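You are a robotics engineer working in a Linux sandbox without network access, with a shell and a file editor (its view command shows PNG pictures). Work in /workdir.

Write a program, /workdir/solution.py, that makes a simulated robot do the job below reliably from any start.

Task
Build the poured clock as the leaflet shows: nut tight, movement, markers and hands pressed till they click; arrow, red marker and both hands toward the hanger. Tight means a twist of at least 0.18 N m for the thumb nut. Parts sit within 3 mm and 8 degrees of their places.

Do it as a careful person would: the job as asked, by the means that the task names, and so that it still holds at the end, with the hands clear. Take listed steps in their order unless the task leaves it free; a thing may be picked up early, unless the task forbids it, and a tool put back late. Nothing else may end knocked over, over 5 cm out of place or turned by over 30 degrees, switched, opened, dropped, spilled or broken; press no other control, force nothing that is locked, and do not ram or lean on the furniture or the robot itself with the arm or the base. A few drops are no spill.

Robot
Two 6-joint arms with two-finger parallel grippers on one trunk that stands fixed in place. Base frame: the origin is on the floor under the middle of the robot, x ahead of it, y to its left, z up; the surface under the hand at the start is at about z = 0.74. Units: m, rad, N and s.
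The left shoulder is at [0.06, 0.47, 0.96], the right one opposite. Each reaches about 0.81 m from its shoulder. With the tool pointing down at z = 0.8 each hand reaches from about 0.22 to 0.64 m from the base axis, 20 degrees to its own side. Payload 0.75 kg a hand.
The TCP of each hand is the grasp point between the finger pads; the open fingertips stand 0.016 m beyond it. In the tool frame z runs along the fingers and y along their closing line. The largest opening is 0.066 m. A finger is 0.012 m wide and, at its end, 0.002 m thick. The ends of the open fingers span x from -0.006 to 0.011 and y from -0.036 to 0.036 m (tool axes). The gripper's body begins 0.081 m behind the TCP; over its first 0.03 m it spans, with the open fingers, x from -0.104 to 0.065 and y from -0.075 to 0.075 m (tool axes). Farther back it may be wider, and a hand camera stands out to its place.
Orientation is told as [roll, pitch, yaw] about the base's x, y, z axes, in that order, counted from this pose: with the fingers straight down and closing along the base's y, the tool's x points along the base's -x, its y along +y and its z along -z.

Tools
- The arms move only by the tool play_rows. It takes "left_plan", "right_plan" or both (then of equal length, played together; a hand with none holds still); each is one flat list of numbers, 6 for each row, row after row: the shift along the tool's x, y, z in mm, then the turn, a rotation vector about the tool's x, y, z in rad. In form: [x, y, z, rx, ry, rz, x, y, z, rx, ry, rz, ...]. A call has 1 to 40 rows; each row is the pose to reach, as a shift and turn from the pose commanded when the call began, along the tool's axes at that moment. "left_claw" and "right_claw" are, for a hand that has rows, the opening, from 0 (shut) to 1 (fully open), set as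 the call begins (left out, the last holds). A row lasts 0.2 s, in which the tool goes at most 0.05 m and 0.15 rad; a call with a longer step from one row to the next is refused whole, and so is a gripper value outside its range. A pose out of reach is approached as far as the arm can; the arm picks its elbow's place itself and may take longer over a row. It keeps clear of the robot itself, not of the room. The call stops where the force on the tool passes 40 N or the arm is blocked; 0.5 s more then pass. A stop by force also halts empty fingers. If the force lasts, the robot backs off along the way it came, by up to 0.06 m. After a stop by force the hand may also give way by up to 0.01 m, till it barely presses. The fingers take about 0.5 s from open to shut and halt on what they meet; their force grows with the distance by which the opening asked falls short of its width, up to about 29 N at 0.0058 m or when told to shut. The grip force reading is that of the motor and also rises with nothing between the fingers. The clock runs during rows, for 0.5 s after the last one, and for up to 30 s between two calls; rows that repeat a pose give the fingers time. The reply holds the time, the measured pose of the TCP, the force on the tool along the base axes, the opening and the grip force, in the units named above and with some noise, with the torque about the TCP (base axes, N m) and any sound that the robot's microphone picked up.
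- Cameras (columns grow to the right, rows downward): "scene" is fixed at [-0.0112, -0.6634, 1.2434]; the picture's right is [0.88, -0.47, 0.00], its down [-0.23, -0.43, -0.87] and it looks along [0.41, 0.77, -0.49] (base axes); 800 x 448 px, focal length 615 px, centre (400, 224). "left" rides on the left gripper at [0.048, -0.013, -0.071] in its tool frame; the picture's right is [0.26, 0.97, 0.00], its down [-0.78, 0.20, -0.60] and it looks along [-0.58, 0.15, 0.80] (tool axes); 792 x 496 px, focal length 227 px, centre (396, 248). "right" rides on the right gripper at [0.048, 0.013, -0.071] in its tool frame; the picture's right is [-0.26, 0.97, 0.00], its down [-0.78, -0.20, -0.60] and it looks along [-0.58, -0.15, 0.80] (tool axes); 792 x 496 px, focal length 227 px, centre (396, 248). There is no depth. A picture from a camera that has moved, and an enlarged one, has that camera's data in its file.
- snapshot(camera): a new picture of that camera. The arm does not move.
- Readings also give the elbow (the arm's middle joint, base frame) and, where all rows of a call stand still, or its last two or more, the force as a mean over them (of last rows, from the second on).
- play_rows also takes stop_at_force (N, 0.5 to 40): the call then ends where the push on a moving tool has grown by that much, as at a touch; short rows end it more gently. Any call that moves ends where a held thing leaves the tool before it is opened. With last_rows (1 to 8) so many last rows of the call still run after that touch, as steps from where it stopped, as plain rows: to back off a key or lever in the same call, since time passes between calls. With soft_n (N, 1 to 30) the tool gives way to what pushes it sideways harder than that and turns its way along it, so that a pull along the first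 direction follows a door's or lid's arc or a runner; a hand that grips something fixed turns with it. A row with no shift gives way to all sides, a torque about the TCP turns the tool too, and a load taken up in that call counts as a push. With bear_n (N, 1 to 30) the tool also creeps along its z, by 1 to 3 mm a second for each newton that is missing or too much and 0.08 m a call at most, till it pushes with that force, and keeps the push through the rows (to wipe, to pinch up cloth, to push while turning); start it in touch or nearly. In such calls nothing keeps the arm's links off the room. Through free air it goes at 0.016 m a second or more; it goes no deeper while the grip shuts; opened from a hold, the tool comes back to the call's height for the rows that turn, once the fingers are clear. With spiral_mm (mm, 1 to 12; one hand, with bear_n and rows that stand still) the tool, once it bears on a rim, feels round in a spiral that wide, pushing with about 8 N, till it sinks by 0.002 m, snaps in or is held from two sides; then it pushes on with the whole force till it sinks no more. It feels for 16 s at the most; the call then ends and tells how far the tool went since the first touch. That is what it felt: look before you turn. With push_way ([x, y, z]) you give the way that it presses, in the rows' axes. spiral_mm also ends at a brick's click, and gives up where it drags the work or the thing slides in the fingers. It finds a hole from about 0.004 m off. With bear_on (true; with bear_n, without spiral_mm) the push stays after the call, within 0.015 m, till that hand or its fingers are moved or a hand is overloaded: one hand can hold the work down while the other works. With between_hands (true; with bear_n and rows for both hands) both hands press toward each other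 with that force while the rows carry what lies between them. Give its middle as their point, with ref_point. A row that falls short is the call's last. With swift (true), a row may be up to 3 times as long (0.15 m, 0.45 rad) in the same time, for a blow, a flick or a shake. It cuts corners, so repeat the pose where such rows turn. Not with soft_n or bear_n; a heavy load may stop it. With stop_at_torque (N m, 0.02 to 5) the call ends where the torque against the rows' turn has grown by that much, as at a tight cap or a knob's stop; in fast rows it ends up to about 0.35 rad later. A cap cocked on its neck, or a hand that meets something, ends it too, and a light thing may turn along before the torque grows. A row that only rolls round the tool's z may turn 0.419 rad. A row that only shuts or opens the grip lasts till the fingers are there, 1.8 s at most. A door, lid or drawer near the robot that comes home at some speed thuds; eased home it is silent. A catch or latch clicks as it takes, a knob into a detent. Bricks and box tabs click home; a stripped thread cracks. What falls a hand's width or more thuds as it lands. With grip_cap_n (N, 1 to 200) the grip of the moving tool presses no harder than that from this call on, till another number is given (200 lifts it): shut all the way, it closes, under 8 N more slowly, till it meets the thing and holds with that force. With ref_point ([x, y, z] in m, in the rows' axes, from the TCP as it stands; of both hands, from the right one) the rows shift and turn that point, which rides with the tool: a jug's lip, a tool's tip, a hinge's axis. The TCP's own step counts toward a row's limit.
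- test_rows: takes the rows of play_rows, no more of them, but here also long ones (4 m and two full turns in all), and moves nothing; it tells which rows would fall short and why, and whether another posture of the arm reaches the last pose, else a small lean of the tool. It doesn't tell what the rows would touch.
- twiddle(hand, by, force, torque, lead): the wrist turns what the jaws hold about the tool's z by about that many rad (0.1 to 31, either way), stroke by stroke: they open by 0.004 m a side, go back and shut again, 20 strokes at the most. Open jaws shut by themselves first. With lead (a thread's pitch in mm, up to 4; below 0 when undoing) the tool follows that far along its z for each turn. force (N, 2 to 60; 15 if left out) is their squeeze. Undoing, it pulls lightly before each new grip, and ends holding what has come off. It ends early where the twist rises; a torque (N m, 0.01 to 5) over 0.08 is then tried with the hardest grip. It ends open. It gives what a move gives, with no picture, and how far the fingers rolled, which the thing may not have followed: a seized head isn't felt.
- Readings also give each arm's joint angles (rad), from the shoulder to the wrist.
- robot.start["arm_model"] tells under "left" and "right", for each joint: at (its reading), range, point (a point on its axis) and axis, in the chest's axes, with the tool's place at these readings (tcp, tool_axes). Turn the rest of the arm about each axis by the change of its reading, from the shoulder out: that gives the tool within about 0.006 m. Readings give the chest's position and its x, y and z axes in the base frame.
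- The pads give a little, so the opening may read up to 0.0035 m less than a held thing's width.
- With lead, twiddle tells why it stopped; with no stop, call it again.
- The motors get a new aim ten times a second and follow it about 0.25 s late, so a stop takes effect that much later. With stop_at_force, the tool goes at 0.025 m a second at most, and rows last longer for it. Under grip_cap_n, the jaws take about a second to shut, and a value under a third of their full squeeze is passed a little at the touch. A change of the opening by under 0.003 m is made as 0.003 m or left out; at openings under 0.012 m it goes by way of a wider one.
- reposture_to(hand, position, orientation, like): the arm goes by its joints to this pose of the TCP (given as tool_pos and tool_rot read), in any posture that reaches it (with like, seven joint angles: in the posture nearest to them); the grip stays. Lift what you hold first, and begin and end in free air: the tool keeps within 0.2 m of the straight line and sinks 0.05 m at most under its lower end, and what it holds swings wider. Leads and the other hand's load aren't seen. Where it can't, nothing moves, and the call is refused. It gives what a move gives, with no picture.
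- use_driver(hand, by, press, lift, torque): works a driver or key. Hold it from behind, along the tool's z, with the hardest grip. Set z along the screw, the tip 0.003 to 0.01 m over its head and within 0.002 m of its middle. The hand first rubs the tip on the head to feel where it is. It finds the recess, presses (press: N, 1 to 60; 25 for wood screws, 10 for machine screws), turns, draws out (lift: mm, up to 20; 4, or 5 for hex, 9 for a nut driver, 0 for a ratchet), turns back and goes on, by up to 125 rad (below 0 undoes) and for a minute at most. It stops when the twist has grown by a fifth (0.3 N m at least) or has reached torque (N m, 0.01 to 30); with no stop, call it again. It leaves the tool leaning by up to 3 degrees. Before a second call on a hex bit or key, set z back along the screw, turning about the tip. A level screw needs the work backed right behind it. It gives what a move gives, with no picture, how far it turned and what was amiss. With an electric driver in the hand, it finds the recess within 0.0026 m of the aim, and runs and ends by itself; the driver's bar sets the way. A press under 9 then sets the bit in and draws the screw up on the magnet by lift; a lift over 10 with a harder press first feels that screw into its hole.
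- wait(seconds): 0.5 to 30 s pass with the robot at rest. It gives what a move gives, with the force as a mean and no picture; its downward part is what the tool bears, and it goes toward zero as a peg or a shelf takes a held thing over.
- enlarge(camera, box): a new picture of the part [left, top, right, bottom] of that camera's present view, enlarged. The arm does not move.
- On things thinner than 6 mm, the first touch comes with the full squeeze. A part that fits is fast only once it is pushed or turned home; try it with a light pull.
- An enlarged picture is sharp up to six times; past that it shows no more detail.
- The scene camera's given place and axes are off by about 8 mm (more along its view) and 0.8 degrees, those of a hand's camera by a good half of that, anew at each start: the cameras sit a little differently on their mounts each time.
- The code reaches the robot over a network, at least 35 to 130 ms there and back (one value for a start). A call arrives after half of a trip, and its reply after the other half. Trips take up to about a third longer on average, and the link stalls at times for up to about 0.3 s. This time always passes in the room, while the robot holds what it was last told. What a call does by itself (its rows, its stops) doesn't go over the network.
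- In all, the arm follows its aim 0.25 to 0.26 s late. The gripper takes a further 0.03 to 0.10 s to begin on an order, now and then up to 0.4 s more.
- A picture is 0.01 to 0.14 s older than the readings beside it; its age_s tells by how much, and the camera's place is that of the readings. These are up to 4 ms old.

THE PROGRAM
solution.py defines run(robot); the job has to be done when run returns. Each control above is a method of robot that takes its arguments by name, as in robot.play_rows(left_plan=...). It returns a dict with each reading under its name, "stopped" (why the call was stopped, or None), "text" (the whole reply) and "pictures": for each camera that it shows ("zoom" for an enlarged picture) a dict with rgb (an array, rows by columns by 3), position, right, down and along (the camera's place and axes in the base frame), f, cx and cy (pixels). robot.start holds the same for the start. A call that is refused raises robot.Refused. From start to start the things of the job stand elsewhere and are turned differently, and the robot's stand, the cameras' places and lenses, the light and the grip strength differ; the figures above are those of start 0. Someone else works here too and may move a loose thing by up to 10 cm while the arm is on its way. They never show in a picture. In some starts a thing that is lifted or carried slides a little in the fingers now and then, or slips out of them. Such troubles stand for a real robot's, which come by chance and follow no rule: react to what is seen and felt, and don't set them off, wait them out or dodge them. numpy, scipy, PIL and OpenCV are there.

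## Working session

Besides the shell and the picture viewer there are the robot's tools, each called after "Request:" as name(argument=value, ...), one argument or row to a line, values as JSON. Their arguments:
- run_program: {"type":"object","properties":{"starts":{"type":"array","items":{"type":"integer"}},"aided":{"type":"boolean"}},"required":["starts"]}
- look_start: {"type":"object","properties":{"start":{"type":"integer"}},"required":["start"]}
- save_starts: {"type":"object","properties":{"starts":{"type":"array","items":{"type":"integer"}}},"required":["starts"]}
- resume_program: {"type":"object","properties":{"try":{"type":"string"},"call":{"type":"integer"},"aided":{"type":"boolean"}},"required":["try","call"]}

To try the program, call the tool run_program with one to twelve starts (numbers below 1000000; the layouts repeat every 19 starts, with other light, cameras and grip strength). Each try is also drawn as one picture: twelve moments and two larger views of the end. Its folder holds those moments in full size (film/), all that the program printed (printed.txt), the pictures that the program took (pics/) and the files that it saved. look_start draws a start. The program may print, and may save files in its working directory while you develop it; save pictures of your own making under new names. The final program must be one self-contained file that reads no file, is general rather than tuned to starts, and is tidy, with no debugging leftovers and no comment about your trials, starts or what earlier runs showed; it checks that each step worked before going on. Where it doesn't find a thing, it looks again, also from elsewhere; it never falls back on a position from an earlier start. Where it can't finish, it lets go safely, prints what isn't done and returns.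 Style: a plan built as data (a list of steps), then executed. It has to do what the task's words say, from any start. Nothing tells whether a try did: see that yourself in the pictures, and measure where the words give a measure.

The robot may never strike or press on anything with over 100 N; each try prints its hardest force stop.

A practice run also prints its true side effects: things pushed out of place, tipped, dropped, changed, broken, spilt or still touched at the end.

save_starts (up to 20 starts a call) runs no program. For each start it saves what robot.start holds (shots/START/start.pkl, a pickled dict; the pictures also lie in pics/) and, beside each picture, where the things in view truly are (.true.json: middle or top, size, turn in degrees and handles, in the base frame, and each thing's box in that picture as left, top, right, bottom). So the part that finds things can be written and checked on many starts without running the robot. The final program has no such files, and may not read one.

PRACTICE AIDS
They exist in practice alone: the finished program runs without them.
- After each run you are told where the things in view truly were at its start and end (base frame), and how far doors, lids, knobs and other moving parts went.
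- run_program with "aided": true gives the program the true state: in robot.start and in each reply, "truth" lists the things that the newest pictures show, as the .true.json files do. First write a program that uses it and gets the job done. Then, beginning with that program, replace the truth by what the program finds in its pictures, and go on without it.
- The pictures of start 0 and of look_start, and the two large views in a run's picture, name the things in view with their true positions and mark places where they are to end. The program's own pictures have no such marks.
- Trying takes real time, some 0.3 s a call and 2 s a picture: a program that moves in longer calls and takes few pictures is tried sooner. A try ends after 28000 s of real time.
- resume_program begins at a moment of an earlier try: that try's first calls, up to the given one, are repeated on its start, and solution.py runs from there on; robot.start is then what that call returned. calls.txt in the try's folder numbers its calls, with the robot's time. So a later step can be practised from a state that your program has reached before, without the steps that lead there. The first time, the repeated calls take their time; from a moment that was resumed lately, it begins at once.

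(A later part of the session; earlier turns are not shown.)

```bash
cd /workdir && cat src/h_parts.py dev/harness.py dev/x.py
```

```text
# ---------------------------------------------------------------- finding and taking the small parts

LEAFLET = 0.62


def survey(cell, spot):
    """Looks down on a spot and notes the loose parts that stand round it."""
    arm = cell.use(cell.right)
    travel(arm, viewing_pose(arm, spot, 0.3, -0.6 * outward(arm, spot)), opening=arm.FULL_OPENING)
    for kind, seen in parts_in(arm.look(spot, 0.14), KINDS, spot, 0.2):
        forget(cell, seen.pose)
        if length((seen.pose - cell.dial)[:2, 3]) > DIAL_RADIUS:
            cell.parts.append((kind, level_at(seen.pose)))


def forget(cell, pose):
    cell.parts = [(kind, other) for kind, other in cell.parts if length((other - pose)[:2, 3]) > 14 * MM]


def is_real(cell, kind, pose):
    """Tells a part near the leaflet from a printed one by a look from another side."""
    if pose[0, 3] < LEAFLET - 0.06:
        return True
    arm = cell.use(cell.right)
    travel(arm, viewing_pose(arm, pose[:3, 3], 0.25, 0.0, 50 * DEG))
    return kind.fit(arm.look(pose[:3, 3], 0.05), pose, 5 * MM) is not None


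def find_part(cell, kind):
    """The pose of a loose part of that kind; if none is known, one spot after another is searched."""
    for _ in range(len(cell.spots) + 1):
        known = [pose for other, pose in cell.parts if other is kind]
        for pose in sorted(known, key=lambda pose: length((pose - cell.dial)[:2, 3])):
            if is_real(cell, kind, pose):
                return pose
            forget(cell, pose)
        cell.spots.append(cell.spots.pop(0))
        survey(cell, cell.spots[-1])
    raise Trouble(f"no {kind.name} is to be found")


def strain(arm, point, angle, pitch):
    """How awkward it is for the arm to work at a point with the fingers so."""
    wrist = point + (0.2 + TIP) * (np.cos(pitch) * UP - np.sin(pitch) * way(angle)) - arm.shoulder
    reach = max(length(wrist), length(wrist + 0.08 * UP))
    overhang = 0.104 * np.cos(pitch) - 0.097 * np.sin(pitch)
    if reach > 0.588 or abs(wrap(angle)) > 110 * DEG or overhang > max(LEAFLET - point[0], 0.065):
        return np.inf
    return max(reach - 0.555, 0) / 0.02 + (wrap(angle - bearing(wrist)) / 1.5) ** 2 * (0.3 + 2 * np.sin(pitch))


class Hold:
    """The easiest way for an arm to take a part from one pose to another with its fingers at a given pitch."""

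    def __init__(self, arm, pitch, kind, start, end, view, snags):
        def at_start(angle):
            return strain(arm, start[:3, 3], angle, pitch) + sum(3 * np.cos(angle - snag) ** 8 for snag in snags)

        def at_end(angle):
            blind = 0.0 if view is None else max(abs(wrap(angle - view)) - 75 * DEG, 0) / (35 * DEG)
            return strain(arm, end[:3, 3], angle, pitch) + blind ** 2

        self.arm, self.pitch, self.kind = arm, pitch, kind
        angles = np.arange(-110, 111, 10) * DEG
        if kind.pointed:
            swing = wrap(heading(end) - heading(start))
            self.first = min(angles, key=lambda a: at_start(a) + at_end(a + swing) + np.sin(a - heading(start)) ** 2)
            self.last = self.first + swing
        else:
            self.last = min(angles, key=at_end)
            self.first = min(angles, key=lambda a: at_start(a) + 0.3 * abs(a - self.last))
        self.twist = self.first - heading(start) if kind.pointed else 0.0
        self.cost = at_start(self.first) + at_end(self.last) + (pitch / (22 * DEG)) ** 2

    def turned(self, pose, angle):
        """A round part counts as pointing the way the fingers do."""
        return pose if self.kind.pointed else pose @ frame(turn_z(angle - heading(pose)))

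    def at(self, place):
        return self.turned(place, self.last)

    def grasp(self, pose):
        return hand_pose(pose[:3, 3] + (self.kind.grip + 3 * MM * np.sin(self.pitch)) * UP, heading(pose) + self.twist, self.pitch)


def plan_hold(cell, arms, kind, start, end, view=None):
    """The easiest hold of all; view is the way in which the camera had best look at the end."""
    snags = [angle for place, angle in cell.snags if length((place - start)[:2, 3]) < 0.02]
    holds = [Hold(arm, pitch, kind, start, end, view, snags) for arm in arms for pitch in np.arange(0, 37, 4) * DEG]
    return min(holds, key=lambda hold: hold.cost)


def pick(cell, hold, guess):
    arm, kind = cell.use(hold.arm), hold.kind

    def locate(guess):
        view = arm.look(guess[:3, 3], 0.04)
        seen = kind.fit(view, guess, 4 * MM) or next((seen for _, seen in parts_in(view, [kind], guess[:3, 3], 0.03)), None)
        if not seen:
            raise Trouble(f"the {kind.name} is no longer where it was")
        return hold.turned(level_at(seen.pose), hold.first)

    forget(cell, guess)
    opening = 2 * kind.radius + 11 * MM
    pose = approach(arm, hold.turned(guess, hold.first), hold.grasp, [0.022], opening, locate, CARRY)
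    cell.parts.append((kind, pose))
    try:
        take(arm, hold.grasp(pose), 2 * kind.radius, squeeze=kind.squeeze)
    except Snag:
        cell.snags.append((pose, hold.first))
        raise
    forget(cell, pose)
    cell.load = Load(arm, kind.name, kind.shape, kind.height, pose)
    cell.load.taken[1, 3] = 0


def fetch(cell, kind, place, hover, view=None):
    """Brings a part over a place on the dial; if neither arm reaches both ends, it changes hands on the dial's face."""
    if cell.troubled:
        look_at_dial(cell, cell.right)
    if cell.fallen is not None:
        cell.spots.append(np.array([*cell.fallen[:2, 3], TRAY]))
        cell.fallen = None
        survey(cell, cell.spots[-1])
    start, end = find_part(cell, kind), cell.dial @ frame(place=place)
    hold = plan_hold(cell, cell.arms, kind, start, end, view)
    if hold.cost > 6:
        stop = shifted(cell.dial, -0.042 * way(outward(cell.right, cell.dial[:3, 3])))
        first, second = plan_hold(cell, [cell.right], kind, start, stop), plan_hold(cell, cell.arms, kind, stop, end, view)
        if first.cost + second.cost + 2 < hold.cost:
            pick(cell, first, start)
            cell.put_down(first.at(stop))
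            hold, start = second, stop
    if hold.cost == np.inf:
        forget(cell, start)
        raise Trouble(f"the {kind.name} is out of reach")
    pick(cell, hold, start)

    def look():
        """One picture tells how the part sits in the fingers and where its place is."""
        for _ in range(3):
            seat = hold.at(cell.dial @ frame(place=place))
            if length((cell.load.pose - seat)[:2, 3]) > 10 * MM:
                travel(hold.arm, cell.load.tool_for(raised(seat, hover)), height=CARRY)
            view = hold.arm.look(apply(hold.arm.tool, [0.015, 0, TIP]), 0.045)
            cell.load.refit(view)
            see_dial(cell, view)
            seat = hold.at(cell.dial @ frame(place=place))
            if length((cell.load.pose - seat)[:2, 3]) < 10 * MM:
                return seat
        raise Trouble("the clock does not stay in its place")
    return look


def see_dial(cell, view):
    seen = cell.pattern.find(view, cell.dial, (8, 8, 3, 1, 1, 10)) or cell.pattern.find(view.arm.look(), cell.dial)
    if not seen:
        raise Trouble("the dial is not to be seen")
    cell.dial = seen.pose


# ---------------------------------------------------------------- the spindle's parts and the markers

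SPINDLE_TOP = 29.5 * MM


def height_on_spindle(cell, arm, kind, heights):
    """Where a ring is on the spindle, given at which heights over the dial it may be; None if it is not there."""
    view = arm.look(cell.dial[:3, 3], 0.055)
    see_dial(cell, view)
    fits = [fit_placed(view, kind.shape, raised(cell.dial, height), [0.8, 0.8, 3, 1, 1, 1], 2 * MM) for height in heights]
    seen = max(fits, key=lambda fit: fit.quality)
    return seen.pose[:3, 3] if seen.quality > 0.5 else None


def slip_on(cell, kind, rest):
    """Lets a ring down the spindle till it rests about that high over the dial."""
    look = fetch(cell, kind, np.zeros(3), SPINDLE_TOP + 10 * MM)
    load, arm = cell.load, cell.load.arm
    for _ in range(5):
        seat = look()
        arm.line_up(load.tool_for(raised(seat, SPINDLE_TOP)), load.point, 4 * MM, 0.6 * MM)
        arm.move(load.tool_for(raised(seat, max(rest - 7 * MM, 1 * MM))), pace=0.004, free=False)
        if load.height_over(seat) < max(rest + 4 * MM, 12 * MM):
            break
        arm.move(raised(arm.tool, SPINDLE_TOP + 6 * MM - load.height_over(seat)), pace=0.01)
    else:
        raise Trouble(f"the {kind.name} does not go down the spindle")
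    cell.let_go(arm, load.width + 14 * MM)
    height_on_spindle(cell, arm, kind, rest + np.array([0, 3, 6]) * MM)


def look_at_nut(cell, arm, height):
    """Where the nut is on the spindle, given about how high it stands over the dial."""
    view = arm.look(cell.dial[:3, 3], 0.055)
    see_dial(cell, view)
    fits = [fit_placed(view, NUT.shape, raised(cell.dial, height + lift), [0.8, 0.8, 3, 1, 1, 1], 2 * MM) for lift in (0, 3 * MM, -3 * MM)]
    seen = max(fits, key=lambda fit: fit.quality)
    if seen.quality < 0.5:
        raise Trouble("the nut is not on the spindle")
    return seen.pose[:3, 3]


def tighten_nut(cell):
    """Screws the nut down in long strokes of the wrist, pressing on it so that the case holds still."""
    arm, wound = cell.use(cell.left), 2.75

    def over(nut, height=2.5 * MM):
        pose = frame(turn_z(outward(arm, nut)) @ TOOL_DOWN, nut + (height + TIP) * UP)
        joints = arm.posture(pose)
        if joints is None:
            raise Trouble("the nut is out of reach")
        return pose @ frame(turn_z(joints[5] - wound))

    travel(arm, over(cell.dial[:3, 3], 0.04), opening=0.042)
    nut = look_at_nut(cell, arm, 9 * MM)
    arm.move(over(nut, 3.5 * MM), pace=0.012, opening=0.036)
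    friction = []
    for _ in range(14):
        height = nut[2] - cell.dial[2, 3]
        near_seat = height < 5.6 * MM
        arm.settle(over(nut), TIPS, 1.3 * MM, 1.3 * MM)
        arm.grip(0, grip_cap_n=FULL_GRIP)
        if not 21 * MM < arm.opening < 27 * MM:
            raise Trouble("the fingers missed the nut")
        arm.push(TIPS, 14)
        if not arm.roll(2 * wound, 0.25 if near_seat else 0.41, stop_at_torque=0.15):
            friction += [] if near_seat else [arm.twist]
        elif near_seat and arm.joints[5] > -1.9 and nip_up(arm, np.median(friction or [0.15])):
            arm.push(TIPS, 0)
            return cell.let_go(arm, 0.036)
        arm.push(TIPS, 0, opening=0.036)
        arm.roll(arm.joints[5] - wound)
        nut = look_at_nut(cell, arm, max(height - 1 * MM, 4 * MM))
    raise Trouble("the nut does not get tight")


def nip_up(arm, friction):
    """Turns the seated nut in small steps till the twist, less the wrist's friction, is well over what is asked."""
    arm.push(TIPS, 15)
    twists, narrowest = [0.0], arm.opening
    for _ in range(9):
        arm.roll(0.1)
        twists.append(arm.twist - friction)
        narrowest = min(narrowest, arm.opening)
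        slipping = arm.opening > narrowest + 0.7 * MM and max(twists) > 0.25
        if np.mean(twists[-2:]) > 0.29 or slipping:
            return True
    return np.mean(twists[-4:]) > 0.22


def press_marker(cell, kind, hour):
    pin = PINS[hour % 12]
    press_home(cell, fetch(cell, kind, pin, 13 * MM, heading(cell.dial) + bearing(pin)), 6 * MM)


def press_hand(cell, kind, seat, mouth):
    press_home(cell, fetch(cell, kind, seat * UP, SPINDLE_TOP + 8 * MM - seat), mouth)

# ======================= development harness =======================
import pickle, time, os, traceback, types, glob
np.set_printoptions(precision=4, suppress=True, linewidth=170)
CALLS = [0]
LOG = []
LAST = {}
LIMIT = [1100]
_link = Cell.link
def _dev_link(self, name, **a):
    r = _link(self, name, **a); CALLS[0] += 1
    if 'left_force' in r or 'right_force' in r: LAST['reply'] = r
    if 'clock' in r: LAST['clock'] = r['clock']
    if 'truth' in r and r['truth']: LAST['truth'] = r['truth']
    LAST['cell'] = self
    if LAST.get('clock', 0) > LIMIT[0]: print('TIME LIMIT'); raise _Stop
    if r.get('heard') or r.get('stopped'): say('   !!', name, r.get('heard'), r.get('stopped'))
    if 'out of reach' in r['text']: say('   !!', [l for l in r['text'].split('\n') if 'out of reach' in l])
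    LOG.append((CALLS[0], name, a, {k: v for k, v in r.items() if k != 'pictures'}))
    return r
Cell.link = _dev_link
_print = print
_LOGF = [None]
def say(*a):
    if _LOGF[0] is None: _LOGF[0] = open('log.txt', 'w')
    _print('[%d %.0fs]' % (CALLS[0], LAST.get('clock', 0)), *a, flush=True, file=_LOGF[0])
def print(*a):
    say('>>>>', *a); _print('[%d]' % CALLS[0], ' '.join(map(str, a))[:130], flush=True)
def mm(v): return np.round(np.asarray(v) / MM, 1)
def pg(a, b):
    d = gap(a, b); return '%s mm %s deg' % (mm(d[:3]), np.round(d[3:] / DEG, 1))
def pp(p): return '%s h%.1f t%.1f' % (mm(p[:3, 3]), heading(p) / DEG, tilt(p) / DEG)
def truth(name): return [(t['centre'], t['yaw'], t['tilt'], t['foot_top_z'], t['size']) for t in LAST.get('truth', []) if name in t['name']]
class _P(pickle.Pickler):
    def persistent_id(s, o):
        if o is s.robot: return 'robot'
        if isinstance(o, types.MethodType): return 'link'
        if isinstance(o, cv2.SIFT): return 'sift'
        if isinstance(o, type) and globals().get(o.__name__) is o and o.__module__ == Cell.__module__: return 'g:' + o.__name__
        if isinstance(o, Kind): return 'k:' + o.name
class _U(pickle.Unpickler):
    def persistent_load(s, i):
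        if i == 'robot': return s.robot
        if i == 'link': return None
        if i == 'sift': return cv2.SIFT_create(1500)
        if i[:2] == 'k:': return next(k for k in KINDS if k.name == i[2:])
        return globals()[i[2:]]
def checkpoint(cell, name):
    with open('ck_%04d.pkl' % CALLS[0], 'wb') as f:
        p = _P(f); p.robot = cell.robot; p.dump((cell, CALLS[0], name))
def restore(robot, run, call, now=None):
    with open(glob.glob('/workdir/runs/%s*/ck_%04d.pkl' % (run, call))[0], 'rb') as f:
        u = _U(f); u.robot = robot; cell, CALLS[0], name = u.load()
    for arm in cell.arms:
        arm.link = cell.link
        if arm.side + '_tool_pos' in robot.start: arm.take_reading(robot.start)
    if now: CALLS[0] = now
    if now:
        for arm in cell.arms: arm.command = None
    LAST['name'] = name
    return cell
def brief(r, side='left'):
    keep = [l for l in r['text'].split('\n') if not l.startswith(('left_', 'right_', 'chest', 'clock', 'left joints', 'right joints', 'truth'))]
    return 'F%s T%s w%.1f g%.0f %s' % (r[side + '_force'], r[side + '_ft_torque'], r[side + '_width'] / MM, r[side + '_gripper_force'], ' | '.join(keep)[:400])
def overlay(view, items, name=None):
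    im = view.rgb.copy()
    for shape, local in items:
        P, N, _ = marks_of(view, shape, local)
        for u in view.pixels(apply(local, P)): cv2.circle(im, (int(u[0] * 8), int(u[1] * 8)), 7, (255, 0, 255), -1, cv2.LINE_AA, 3)
    cv2.imwrite('ov_%04d%s.jpg' % (CALLS[0], name or ''), im[..., ::-1])
_real_run = run
def run(robot):
    t = time.time()
    try: experiment(robot)
    except Exception: say(traceback.format_exc()); _print(traceback.format_exc()[-400:])
    pickle.dump(LOG, open('log.pkl', 'wb')); pickle.dump(FOLLOW, open('follow.pkl', 'wb')); print('end; sim %.0f real %.0f s' % (LAST.get('clock', 0), time.time() - t))
FOLLOW = []
_follow = Arm.follow
def _dev_follow(self, path, opening=None, free=True, pause=0):
    if self.command is None: self.anchor()
    q0, w0 = self.joints.copy(), self.wander.copy()
    r = _follow(self, path, opening, free, pause)
    if self.command is None: return r
    c = self.chain.solve(self.command, self.joints)[0]
    FOLLOW.append(dict(call=CALLS[0], side=self.side, free=free, q0=q0, path=np.array(path), q=self.joints.copy(), c=c, sag=self.sag(self.joints), lever=self.rates_at(self.joints, [0, 0, -0.2])[2], w0=w0, pause=pause))
    return r
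Arm.follow = _dev_follow

def after(owner, name):
    def deco(f):
        orig = globals()[name] if owner is None else getattr(owner, name)
        def g(*a, **k):
            r = orig(*a, **k); f(r, *a, **k); return r
        if owner is None: globals()[name] = g
        else: setattr(owner, name, g)
    return deco
def near_truth(pose, key=''):
    T = [t for t in LAST.get('truth', []) if key in t['name']]
    if not T: return ''
    t = min(T, key=lambda t: length(np.array(t['centre'][:2]) - pose[:2, 3]))
    return '| true %s %s h%.0f t%.0f z%s' % (t['name'], t['centre'][:2], wrap((t['yaw'] + 90) * DEG) / DEG, t['tilt'], t['foot_top_z'])
def F(arm):
    r = LAST['reply']; return 'F%s w%.1f' % (r[arm.side + '_force'], arm.opening / MM)
def rel(what, arm):
    load = LAST['cell'].load; seat = LAST.get('seat')
    if load and seat is not None: say('      %-8s' % what, mm(load.pose[:3, 3] - seat[:3, 3]), 'tilt %.1f h%.1f' % (tilt(load.pose) / DEG, wrap(heading(load.pose) - heading(seat)) / DEG), F(arm))
_feel = feel_in
def feel_in(load, seat, mouth, aside):
    LAST['seat'] = seat; r = _feel(load, seat, mouth, aside); say('    PECK', load.name, r); return r
after(Arm, 'line_up')(lambda r, arm, *a: rel('lined', arm))
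after(Arm, 'lower')(lambda r, arm, g, p, b: rel('lower %.0f' % (b / MM), arm))
after(Arm, 'push')(lambda r, arm, p, *f, **k: rel('push %.0f' % max(f), arm))
_refit = Load.refit
def _dev_refit(self, view):
    before = self.held
    try: s = _refit(self, view)
    except Trouble: overlay(view, [(self.shape, inverse(self.arm.mount) @ self.held)], 'bad'); raise
    say('    refit', pg(before, self.held), 'q%.2f n%d' % (s.quality, s.count)); overlay(view, [(self.shape, s.local)]); return s
Load.refit = _dev_refit
_find = Pattern.find
def _dev_find(self, view, guess, *a):
    s = _find(self, view, guess, *a); say('    dial', s and '%s | %s n%d' % (pp(s.pose), pg(guess, s.pose), s.count)); return s
Pattern.find = _dev_find
after(None, 'approach')(lambda r, arm, guess, *a: say('   located', pp(r), 'moved', mm(r[:3, 3] - guess[:3, 3]), near_truth(r)))
_take = take
def take(arm, grasp, *a, **k):
    try: _take(arm, grasp, *a, **k)
    finally: say('   take', pg(grasp, arm.tool), F(arm))
after(None, 'plan_hold')(lambda h, *a: say('   hold', h.arm.side, 'pitch %.0f first %.0f last %.0f cost %.1f' % (h.pitch / DEG, h.first / DEG, h.last / DEG, h.cost)))
after(None, 'survey')(lambda r, cell, spot: say('   survey', spot, [(k.name[:8], tuple(int(v) for v in mm(p[:3, 3]))) for k, p in cell.parts]))
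after(None, 'look_at_nut')(lambda r, cell, *a: say('   nut', mm(r - cell.dial[:3, 3]), 'twist', cell.left.twist))
after(None, 'nip_up')(lambda r, arm, f: say('   nip', r, 'friction', f, 'twists', [l[3]['left_ft_torque'][2] for l in LOG[-10:] if 'left_ft_torque' in l[3]]))
after(None, 'tray_edge')(lambda r, cell: say('   edge', r))
after(None, 'height_on_spindle')(lambda r, cell, arm, kind, h: say('   on spindle', kind.name, None if r is None else mm(r - cell.dial[:3, 3]), truth(kind.name)))
after(None, 'dial_lies_right')(lambda r, cell: say('   checked dial', r, pg(raised(cell.case, FACE), cell.dial), truth('dial'), truth('case')))
after(None, 'find_mount')(lambda r, v, n: say('   mount', pg(n, r[0]), 'q%.2f' % r[1]))
after(None, 'calibrate')(lambda r, cell, arm, *a: say('   errors', arm.side, np.round(arm.errors[:9] * 1e3, 1)))
after(None, 'fit_case')(lambda s, v, p: say('   fit_case', s and '%s q%.2f n%d' % (pp(s.pose), s.quality, s.count), s and near_truth(s.pose, 'case')))
after(None, 'fit_movement')(lambda s, v, p: say('   fit_movement', s and '%s q%.2f n%d' % (pp(s.pose), s.quality, s.count), s and near_truth(s.pose, 'movem')))
after(None, 'fit_dial')(lambda s, v, p: say('   fit_dial', s and '%s q%.2f n%d' % (pp(s.pose), s.quality, s.count), s and near_truth(s.pose, 'dial')))
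after(Cell, 'recover')(lambda r, cell: say('   recovered'))
_carry = carry_out
STOP = [None]
class _Stop(Exception): pass
def carry_out(cell, name, *a):
    names = [s[0] for s in PLAN]
    if name in names:
        k = names.index(name)
        if CALLS[0]: checkpoint(cell, k)
        if STOP[0] is not None and k >= STOP[0]: raise _Stop
        say('==== STEP', k, name); LAST['seat'] = None
    return _carry(cell, name, *a)
def go_on(cell, first, stop=None):
    STOP[0] = stop
    try:
        for step in PLAN[first:]:
            if not carry_out(cell, *step): say('FAILED'); break
        for arm in cell.arms: cell.park(arm)
    except _Stop: pass
def resume(robot, run, call, stop=None):
    cell = restore(robot, run, call); go_on(cell, LAST['name'], stop)
def full(robot, stop=None):
    STOP[0] = stop
    try: _real_run(robot)
    except _Stop: pass

_press_home = press_home
DIAG = [True]
def press_home(cell, look, mouth):
    LAST['look'] = look
    try: _press_home(cell, look, mouth)
    finally: LAST['look'] = None
_let_go = Cell.let_go
def _dev_let_go(self, arm, *a):
    if DIAG[0] and LAST.get('look') and self.load:
        try: LAST['seat'] = LAST['look'](); rel('SEATED', arm); say('      in tool axes', mm(arm.tool[:3, :3].T @ (self.load.pose - LAST['seat'])[:3, 3]), self.load.name)
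        except Trouble as t: say('diag', t)
    _let_go(self, arm, *a)
Cell.let_go = _dev_let_go
def experiment(robot):
    DIAG[0] = False; LIMIT[0] = 1100
    full(robot)
```

```bash
cd /workdir && cat src/c_view.py
```

```text
# ---------------------------------------------------------------- pictures and outline fitting

TIP = 16 * MM
PAD_MIDDLE = 2.7 * MM
# Each finger as convex blocks. A row (a, b, c, d) means a * x + b * out + c * back <= d, with
# out counted outward from the pad's end and back counted from the fingertip, in mm.
FINGER_BLOCKS = [
    np.array([[1, 0, -0.204, 7.7], [-1, 0, -0.359, 2.2], [0, -1, 0.099, 0], [0, 1, -0.427, 1.6],
              [0, 0, -1, 0], [0, 0, 1, 66]]),
    np.array([[1, 0, 0, 25.3], [-1, 0, 0, 26], [0, -1, 0, -7.8], [0, 1, -0.24, 12.5],
              [1, 0, -0.84, -25.9], [0, 0, -1, -52], [0, 0, 1, 85]]),
]


def sample(image, pixels):
    pixels = np.asarray(pixels, np.float32)
    if pixels.ndim == 2:
        return sample(image, pixels[None])[0]
    return cv2.remap(image, pixels[..., 0], pixels[..., 1], cv2.INTER_LINEAR, borderMode=cv2.BORDER_REPLICATE)


def behind_fingers(eye, points, opening, margin):
    """Which points (tool frame) the fingers hide from the eye."""
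    hidden = np.zeros(len(points), bool)
    for side in (1, -1):
        start, ends = (np.stack([p[..., 0], side * p[..., 1] - opening / 2, TIP - p[..., 2]], -1) / MM
                       for p in (eye, points))
        for block in FINGER_BLOCKS:
            rate = (ends - start) @ block[:, :3].T
            room = block[:, 3] + margin / MM - block[:, :3] @ start
            meet = room / np.where(np.abs(rate) < 1e-9, 1e-9, rate)
            enter = np.where(rate < 0, meet, 0).max(1)
            leave = np.where(rate >= 0, meet, 1).min(1)
            hidden |= enter < np.minimum(leave, 1)
    return hidden


class View:
    """A picture from a hand's camera, with the arm's state when it was taken."""

    def __init__(self, picture, arm):
        self.arm, self.opening, self.joints = arm, arm.opening, arm.joints
        self.rgb = np.ascontiguousarray(picture["rgb"])
        self.image = cv2.GaussianBlur(self.rgb.astype(np.float32), (0, 0), 0.7)
        self.focal = picture["f"]
        self.centre = np.array([picture["cx"], picture["cy"]]) - 0.5
        self.size = np.array(self.rgb.shape[1::-1])

    @property
    def tool(self):
        return self.arm.tool_at(self.joints)

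    @property
    def pose(self):
        return self.tool @ self.arm.mount

    def softened(self, angle):
        """The picture blurred for sampling at steps of the given angle."""
        blur = 0.4 * angle * self.focal
        return cv2.GaussianBlur(self.image, (0, 0), np.sqrt(blur ** 2 - 0.49)) if blur > 0.9 else self.image

    def pixels(self, points):
        """Where points given in the camera's frame fall in the picture."""
        return points[..., :2] / np.maximum(points[..., 2:], 1e-4) * self.focal + self.centre

    def project(self, points):
        return self.pixels(apply(inverse(self.pose), points))

    def rays(self, pixels):
        flat = (np.asarray(pixels, float) - self.centre) / self.focal
        return np.concatenate([flat, np.ones_like(flat[..., :1])], -1)

    def on_plane(self, pixels, height):
        pose = self.pose
        rays = self.rays(pixels) @ pose[:3, :3].T
        return pose[:3, 3] + rays * (height - pose[2, 3]) / np.minimum(rays[..., 2:], -1e-3)

    def shows(self, points, margin=0.7 * MM, border=4):
        """Which points (camera's frame) are in the picture and clear of the fingers."""
        pixels = self.pixels(points)
        inside = (points[:, 2] > 0.01) & ((pixels > border) & (pixels < self.size - 1 - border)).all(1)
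        mount = self.arm.mount
        return inside & ~behind_fingers(mount[:3, 3], apply(mount, points), self.opening, margin)

    def scan(self, pixels, normals, reach):
        """Colours along the normals, and the offsets (pixels) they belong to."""
        offsets = np.arange(-np.ceil(reach) - 2, np.ceil(reach) + 2.1, 0.5)
        return offsets, sample(self.image, pixels[:, None] + offsets[None, :, None] * normals[:, None])

    def edges(self, pixels, normals, reach, tones):
        """Offset and strength of the likeliest edge along each normal.

        A tone is a colour direction in which the inside exceeds the outside; zero means any change."""
        offsets, plain = self.scan(pixels, normals, reach)
        colours = np.log(plain + 25)
        change = colours[:, :-4] - colours[:, 4:]
        mean = change.mean(2, keepdims=True)
        free = np.sqrt(mean[..., 0] ** 2 + 2 * ((change - mean) ** 2).sum(2))
        strength = np.where(tones.any(1)[:, None], (change * tones[:, None]).sum(2), free)
        strength *= np.sqrt(np.exp(colours[:, 2:-2]).mean(2) / 150)
        offsets = offsets[2:-2]
        peak = (strength[:, 1:-1] >= strength[:, :-2]) & (strength[:, 1:-1] >= strength[:, 2:])
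        merit = np.where(peak, np.sqrt(np.maximum(strength[:, 1:-1], 0)), 0)
        best = (merit * np.exp(-0.5 * (offsets[1:-1] / reach) ** 2)).argmax(1) + 1
        rows = np.arange(len(best))
        found = np.where(peak[rows, best - 1], strength[rows, best], 0)
        change = plain[:, :-4] - plain[:, 4:]
        steepness = (change * change[rows, best][:, None]).sum(2)
        for _ in range(2):
            best = np.clip(best + np.argmax([steepness[rows, best + k] for k in (-1, 0, 1)], 0) - 1, 1, len(offsets) - 2)
        before, at, after = (steepness[rows, best + k] for k in (-1, 0, 1))
        return offsets[best] + np.clip(0.25 * (before - after) / np.minimum(before - 2 * at + after, -1e-6), -0.25, 0.25), found


ANY = np.zeros(3)
LIGHT = np.ones(3) / 3
DARK = -LIGHT
WARM = np.array([0.7, 0.3, -1.0])
RED = np.array([1.0, -0.5, -0.5])
COOL = np.array([-1.0, 0.3, 0.7])


class Piece:
    """A convex piece of a thing. A solid one hides the pieces listed before it."""

    def __init__(self, corners, tone=ANY, solid=True, marks=40, keep=None):
        self.corners = np.array(corners, float) * MM
        self.tone, self.solid, self.marks, self.keep = tone, solid, marks, keep

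    def outline(self, view, pose):
        """Marks on the outline (thing's frame), their outward normals and the outline itself (picture)."""
        pixels = view.pixels(apply(pose, self.corners))
        order = cv2.convexHull(pixels.astype(np.float32), clockwise=False, returnPoints=False).ravel()
        loop, corners = pixels[order], self.corners[order]
        sides = np.roll(loop, -1, 0) - loop
        spans = np.maximum(length(sides), 1e-9)
        run = np.r_[0, np.cumsum(spans)]
        along = (np.arange(self.marks) + 0.5) / max(self.marks, 1) * run[-1]
        k = np.clip(np.searchsorted(run, along) - 1, 0, len(loop) - 1)
        share = ((along - run[k]) / spans[k])[:, None]
        points = corners[k] + share * (np.roll(corners, -1, 0) - corners)[k]
        return points, np.c_[sides[k, 1], -sides[k, 0]] / spans[k, None], loop


def outside_by(loop, pixels):
    """About how far the pixels lie outside a convex outline (negative inside)."""
    sides = np.roll(loop, -1, 0) - loop
    real = length(sides) > 1e-3
    normals = np.c_[sides[real, 1], -sides[real, 0]] / length(sides[real])[:, None]
    return ((pixels[:, None] - loop[real]) * normals).sum(2).max(1)


def marks_of(view, shape, pose, covers=()):
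    """The visible marks of a shape whose pose in the camera's frame is given."""
    marks = []
    covers = [(loop, 2.0) for loop in covers]
    for piece in reversed(shape):
        points, normals, loop = piece.outline(view, pose)
        if len(points):
            seen = apply(pose, points)
            keep = view.shows(seen)
            if piece.keep:
                keep &= piece.keep(points / MM, inverse(pose)[:3, 3] / MM)
            for cover, margin in covers:
                keep &= outside_by(cover, view.pixels(seen)) > margin
            marks.append((points[keep], normals[keep], np.tile(piece.tone, (keep.sum(), 1))))
        if piece.solid:
            covers.append((loop, 1.0))
    return [np.vstack(column) for column in zip(*marks)]


def loops_of(view, shape, pose):
    """The outlines of a thing's solid pieces, for use as covers."""
    return [piece.outline(view, pose)[2] for piece in shape if piece.solid]


def pixel_rates(view, pose, points):
    """How the points' pixels change with a nudge of the pose (camera's frame)."""
    seen = apply(pose, points)
    x, y, z = seen.T
    rates = view.focal / z[:, None, None] * np.stack([np.c_[z / z, 0 * z, -x / z], np.c_[0 * z, z / z, -y / z]], 1)
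    return np.concatenate([rates, np.cross((seen - pose[:3, 3])[:, None], rates)], 2)


def belief(spread, axes=np.eye(3)):
    """Information matrix for standard deviations (mm, then degrees) along the given axes."""
    turned = in_axes(axes)
    return turned @ np.diag(1 / (np.array(spread) * np.repeat([MM, DEG], 3)) ** 2) @ turned.T


class Sighting:
    """A thing as found in a view: its pose in the camera's frame, how sure and how well it fits."""

    def __init__(self, view, local, information, quality, count):
        self.view, self.local, self.information = view, local, information
        self.quality, self.count = quality, count

    @property
    def pose(self):
        return self.view.pose @ self.local

    def standing(self, height):
        """Its pose if it stands level at a known height: the picture tells its direction best."""
        eye, pose = self.view.pose[:3, 3], self.pose
        return level(eye + (pose[:3, 3] - eye) * (height - eye[2]) / (pose[2, 3] - eye[2]), heading(pose))

    @property
    def in_hand(self):
        return self.view.arm.mount @ self.local


def fit_outline(view, shape, start, expected, prior, slack, covers=()):
    """Moves a shape (camera's frame) till its outline lies on the picture's edges."""
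    pose, data = start, np.zeros((6, 6))
    reach = max(slack * view.focal / max(start[2, 3], 0.03), 2.0)
    least = max(1.5, 0.25 * MM * view.focal / max(start[2, 3], 0.03))
    for last_round in range(-8, 1):
        points, normals, tones = marks_of(view, shape, pose, covers)
        if len(points) < 8:
            return Sighting(view, pose, data, 0.0, 0)
        pixels = view.pixels(apply(pose, points))
        offsets, strength = view.edges(pixels, normals, reach, tones)
        found = pixels + offsets[:, None] * normals
        trust = np.clip((strength - 0.02) / 0.1, 0, 1)
        for _ in range(3):
            miss = ((found - view.pixels(apply(pose, points))) * normals).sum(1)
            rates = (pixel_rates(view, pose, points) * normals[:, :, None]).sum(1)
            weight = trust / (1 + (miss / (0.4 * reach)) ** 2) ** 2 / (0.5 * reach) ** 2
            data = rates.T @ (rates * weight[:, None])
            pose = nudged(pose, np.linalg.solve(data + prior, rates.T @ (weight * miss) + prior @ gap(pose, expected)))
        if reach <= least and last_round > -5:
            break
        reach = max(reach * 0.6, least)
    good = (np.abs(miss) < 0.6 * least) & (strength > 0.04)
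    return Sighting(view, pose, data, good.mean(), int(good.sum()))


def fit_points(view, points, pixels, start, prior, blur):
    """The pose that puts the points on the pixels, its information matrix and which points agree."""
    pose = start
    for spread in blur * np.array([20, 10, 5, 2.5, 1.5, 1, 1]):
        miss = pixels - view.pixels(apply(pose, points))
        rates = pixel_rates(view, pose, points).reshape(-1, 6)
        weight = np.repeat(1 / (1 + (length(miss) / (2 * spread)) ** 2) ** 2 / blur ** 2, 2)
        data = rates.T @ (rates * weight[:, None])
        pose = nudged(pose, np.linalg.solve(data + prior, rates.T @ (weight * miss.ravel()) + prior @ gap(pose, start)))
    return pose, data, length(miss) < 3 * blur


def fit_placed(view, shape, guess, spread, slack, covers=()):
    """Fits a thing whose place in the room is roughly known; spread is along the room's axes."""
    camera = view.pose
    local = inverse(camera) @ guess
    return fit_outline(view, shape, local, local, belief(spread, camera[:3, :3].T), slack, covers)


def finger_marks(opening, eye):
    """Points on the fingers' outlines (tool frame), their edges' directions, and points inside."""
    marks = []
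    for side in (1, -1):
        near, far, outer = (np.array([x * MM, side * (opening / 2 + out * MM), TIP])
                            for x, out in ((7.7, 0), (-2.2, 0), (7.7, 1.6)))
        lines = [(outer, 0.03 * np.array([0.204, side * 0.427, -1]), 14), (near, outer - near, 2)]
        if side * (eye[1] - near[1]) > 0.099 * (TIP - eye[2]):
            lines.append((near, 0.03 * np.array([0.204, side * 0.099, -1]), 14))
        else:
            lines += [(near, far - near, 8), (far, 0.03 * np.array([-0.359, side * 0.099, -1]), 14)]
        for start, span, count in lines:
            for share in (np.arange(count) + 0.7) / (count + 0.4):
                marks.append((start + share * span, span, (0.002, side * (opening / 2 + 0.005), 0)))
    return [np.array(column) for column in zip(*marks)]


def find_mount(view, nominal):
    """The camera's true pose on the gripper, from the outlines of the open fingers."""
    points, spans, inner = finger_marks(view.opening, nominal[:3, 3])

    def in_picture(pose):
        pixels = view.pixels(apply(pose, points))
        along = view.pixels(apply(pose, points + 0.01 * spans)) - pixels
        normals = np.c_[along[:, 1], -along[:, 0]] / length(along)[:, None]
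        return pixels, normals * np.sign(((pixels - view.pixels(apply(pose, inner))) * normals).sum(1))[:, None]

    def contrast(pose):
        pixels, normals = in_picture(pose)
        return (sample(shade, pixels + 4 * normals) - sample(shade, pixels - 4 * normals)).sum()

    shade = cv2.GaussianBlur(np.clip(view.image.max(2), 70, 130), (0, 0), 1.5)
    expected = inverse(nominal)
    pose = max((inverse(shifted(nominal, shift)) for shift in np.mgrid[-14:15:2, -14:15:2, -16:17:4].reshape(3, -1).T * MM),
               key=contrast)
    prior = belief([4, 4, 4, 0.3, 0.3, 0.3])
    for reach in (6, 4, 3, 2, 2):
        pixels, normals = in_picture(pose)
        offsets, strength = view.edges(pixels, normals, reach, np.tile(DARK, (len(pixels), 1)))
        found = pixels + offsets[:, None] * normals
        for _ in range(4):
            miss = ((found - view.pixels(apply(pose, points))) * normals).sum(1)
            rates = (pixel_rates(view, pose, points) * normals[:, :, None]).sum(1)
            weight = (strength > 0.15) / (1 + (miss / (0.25 * reach)) ** 2) ** 2 / (0.2 * reach) ** 2
            pose = nudged(pose, np.linalg.solve(rates.T @ (rates * weight[:, None]) + prior,
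                                                rates.T @ (weight * miss) + prior @ gap(pose, expected)))
    return inverse(pose), ((np.abs(miss) < 0.6) & (strength > 0.15)).mean()
```

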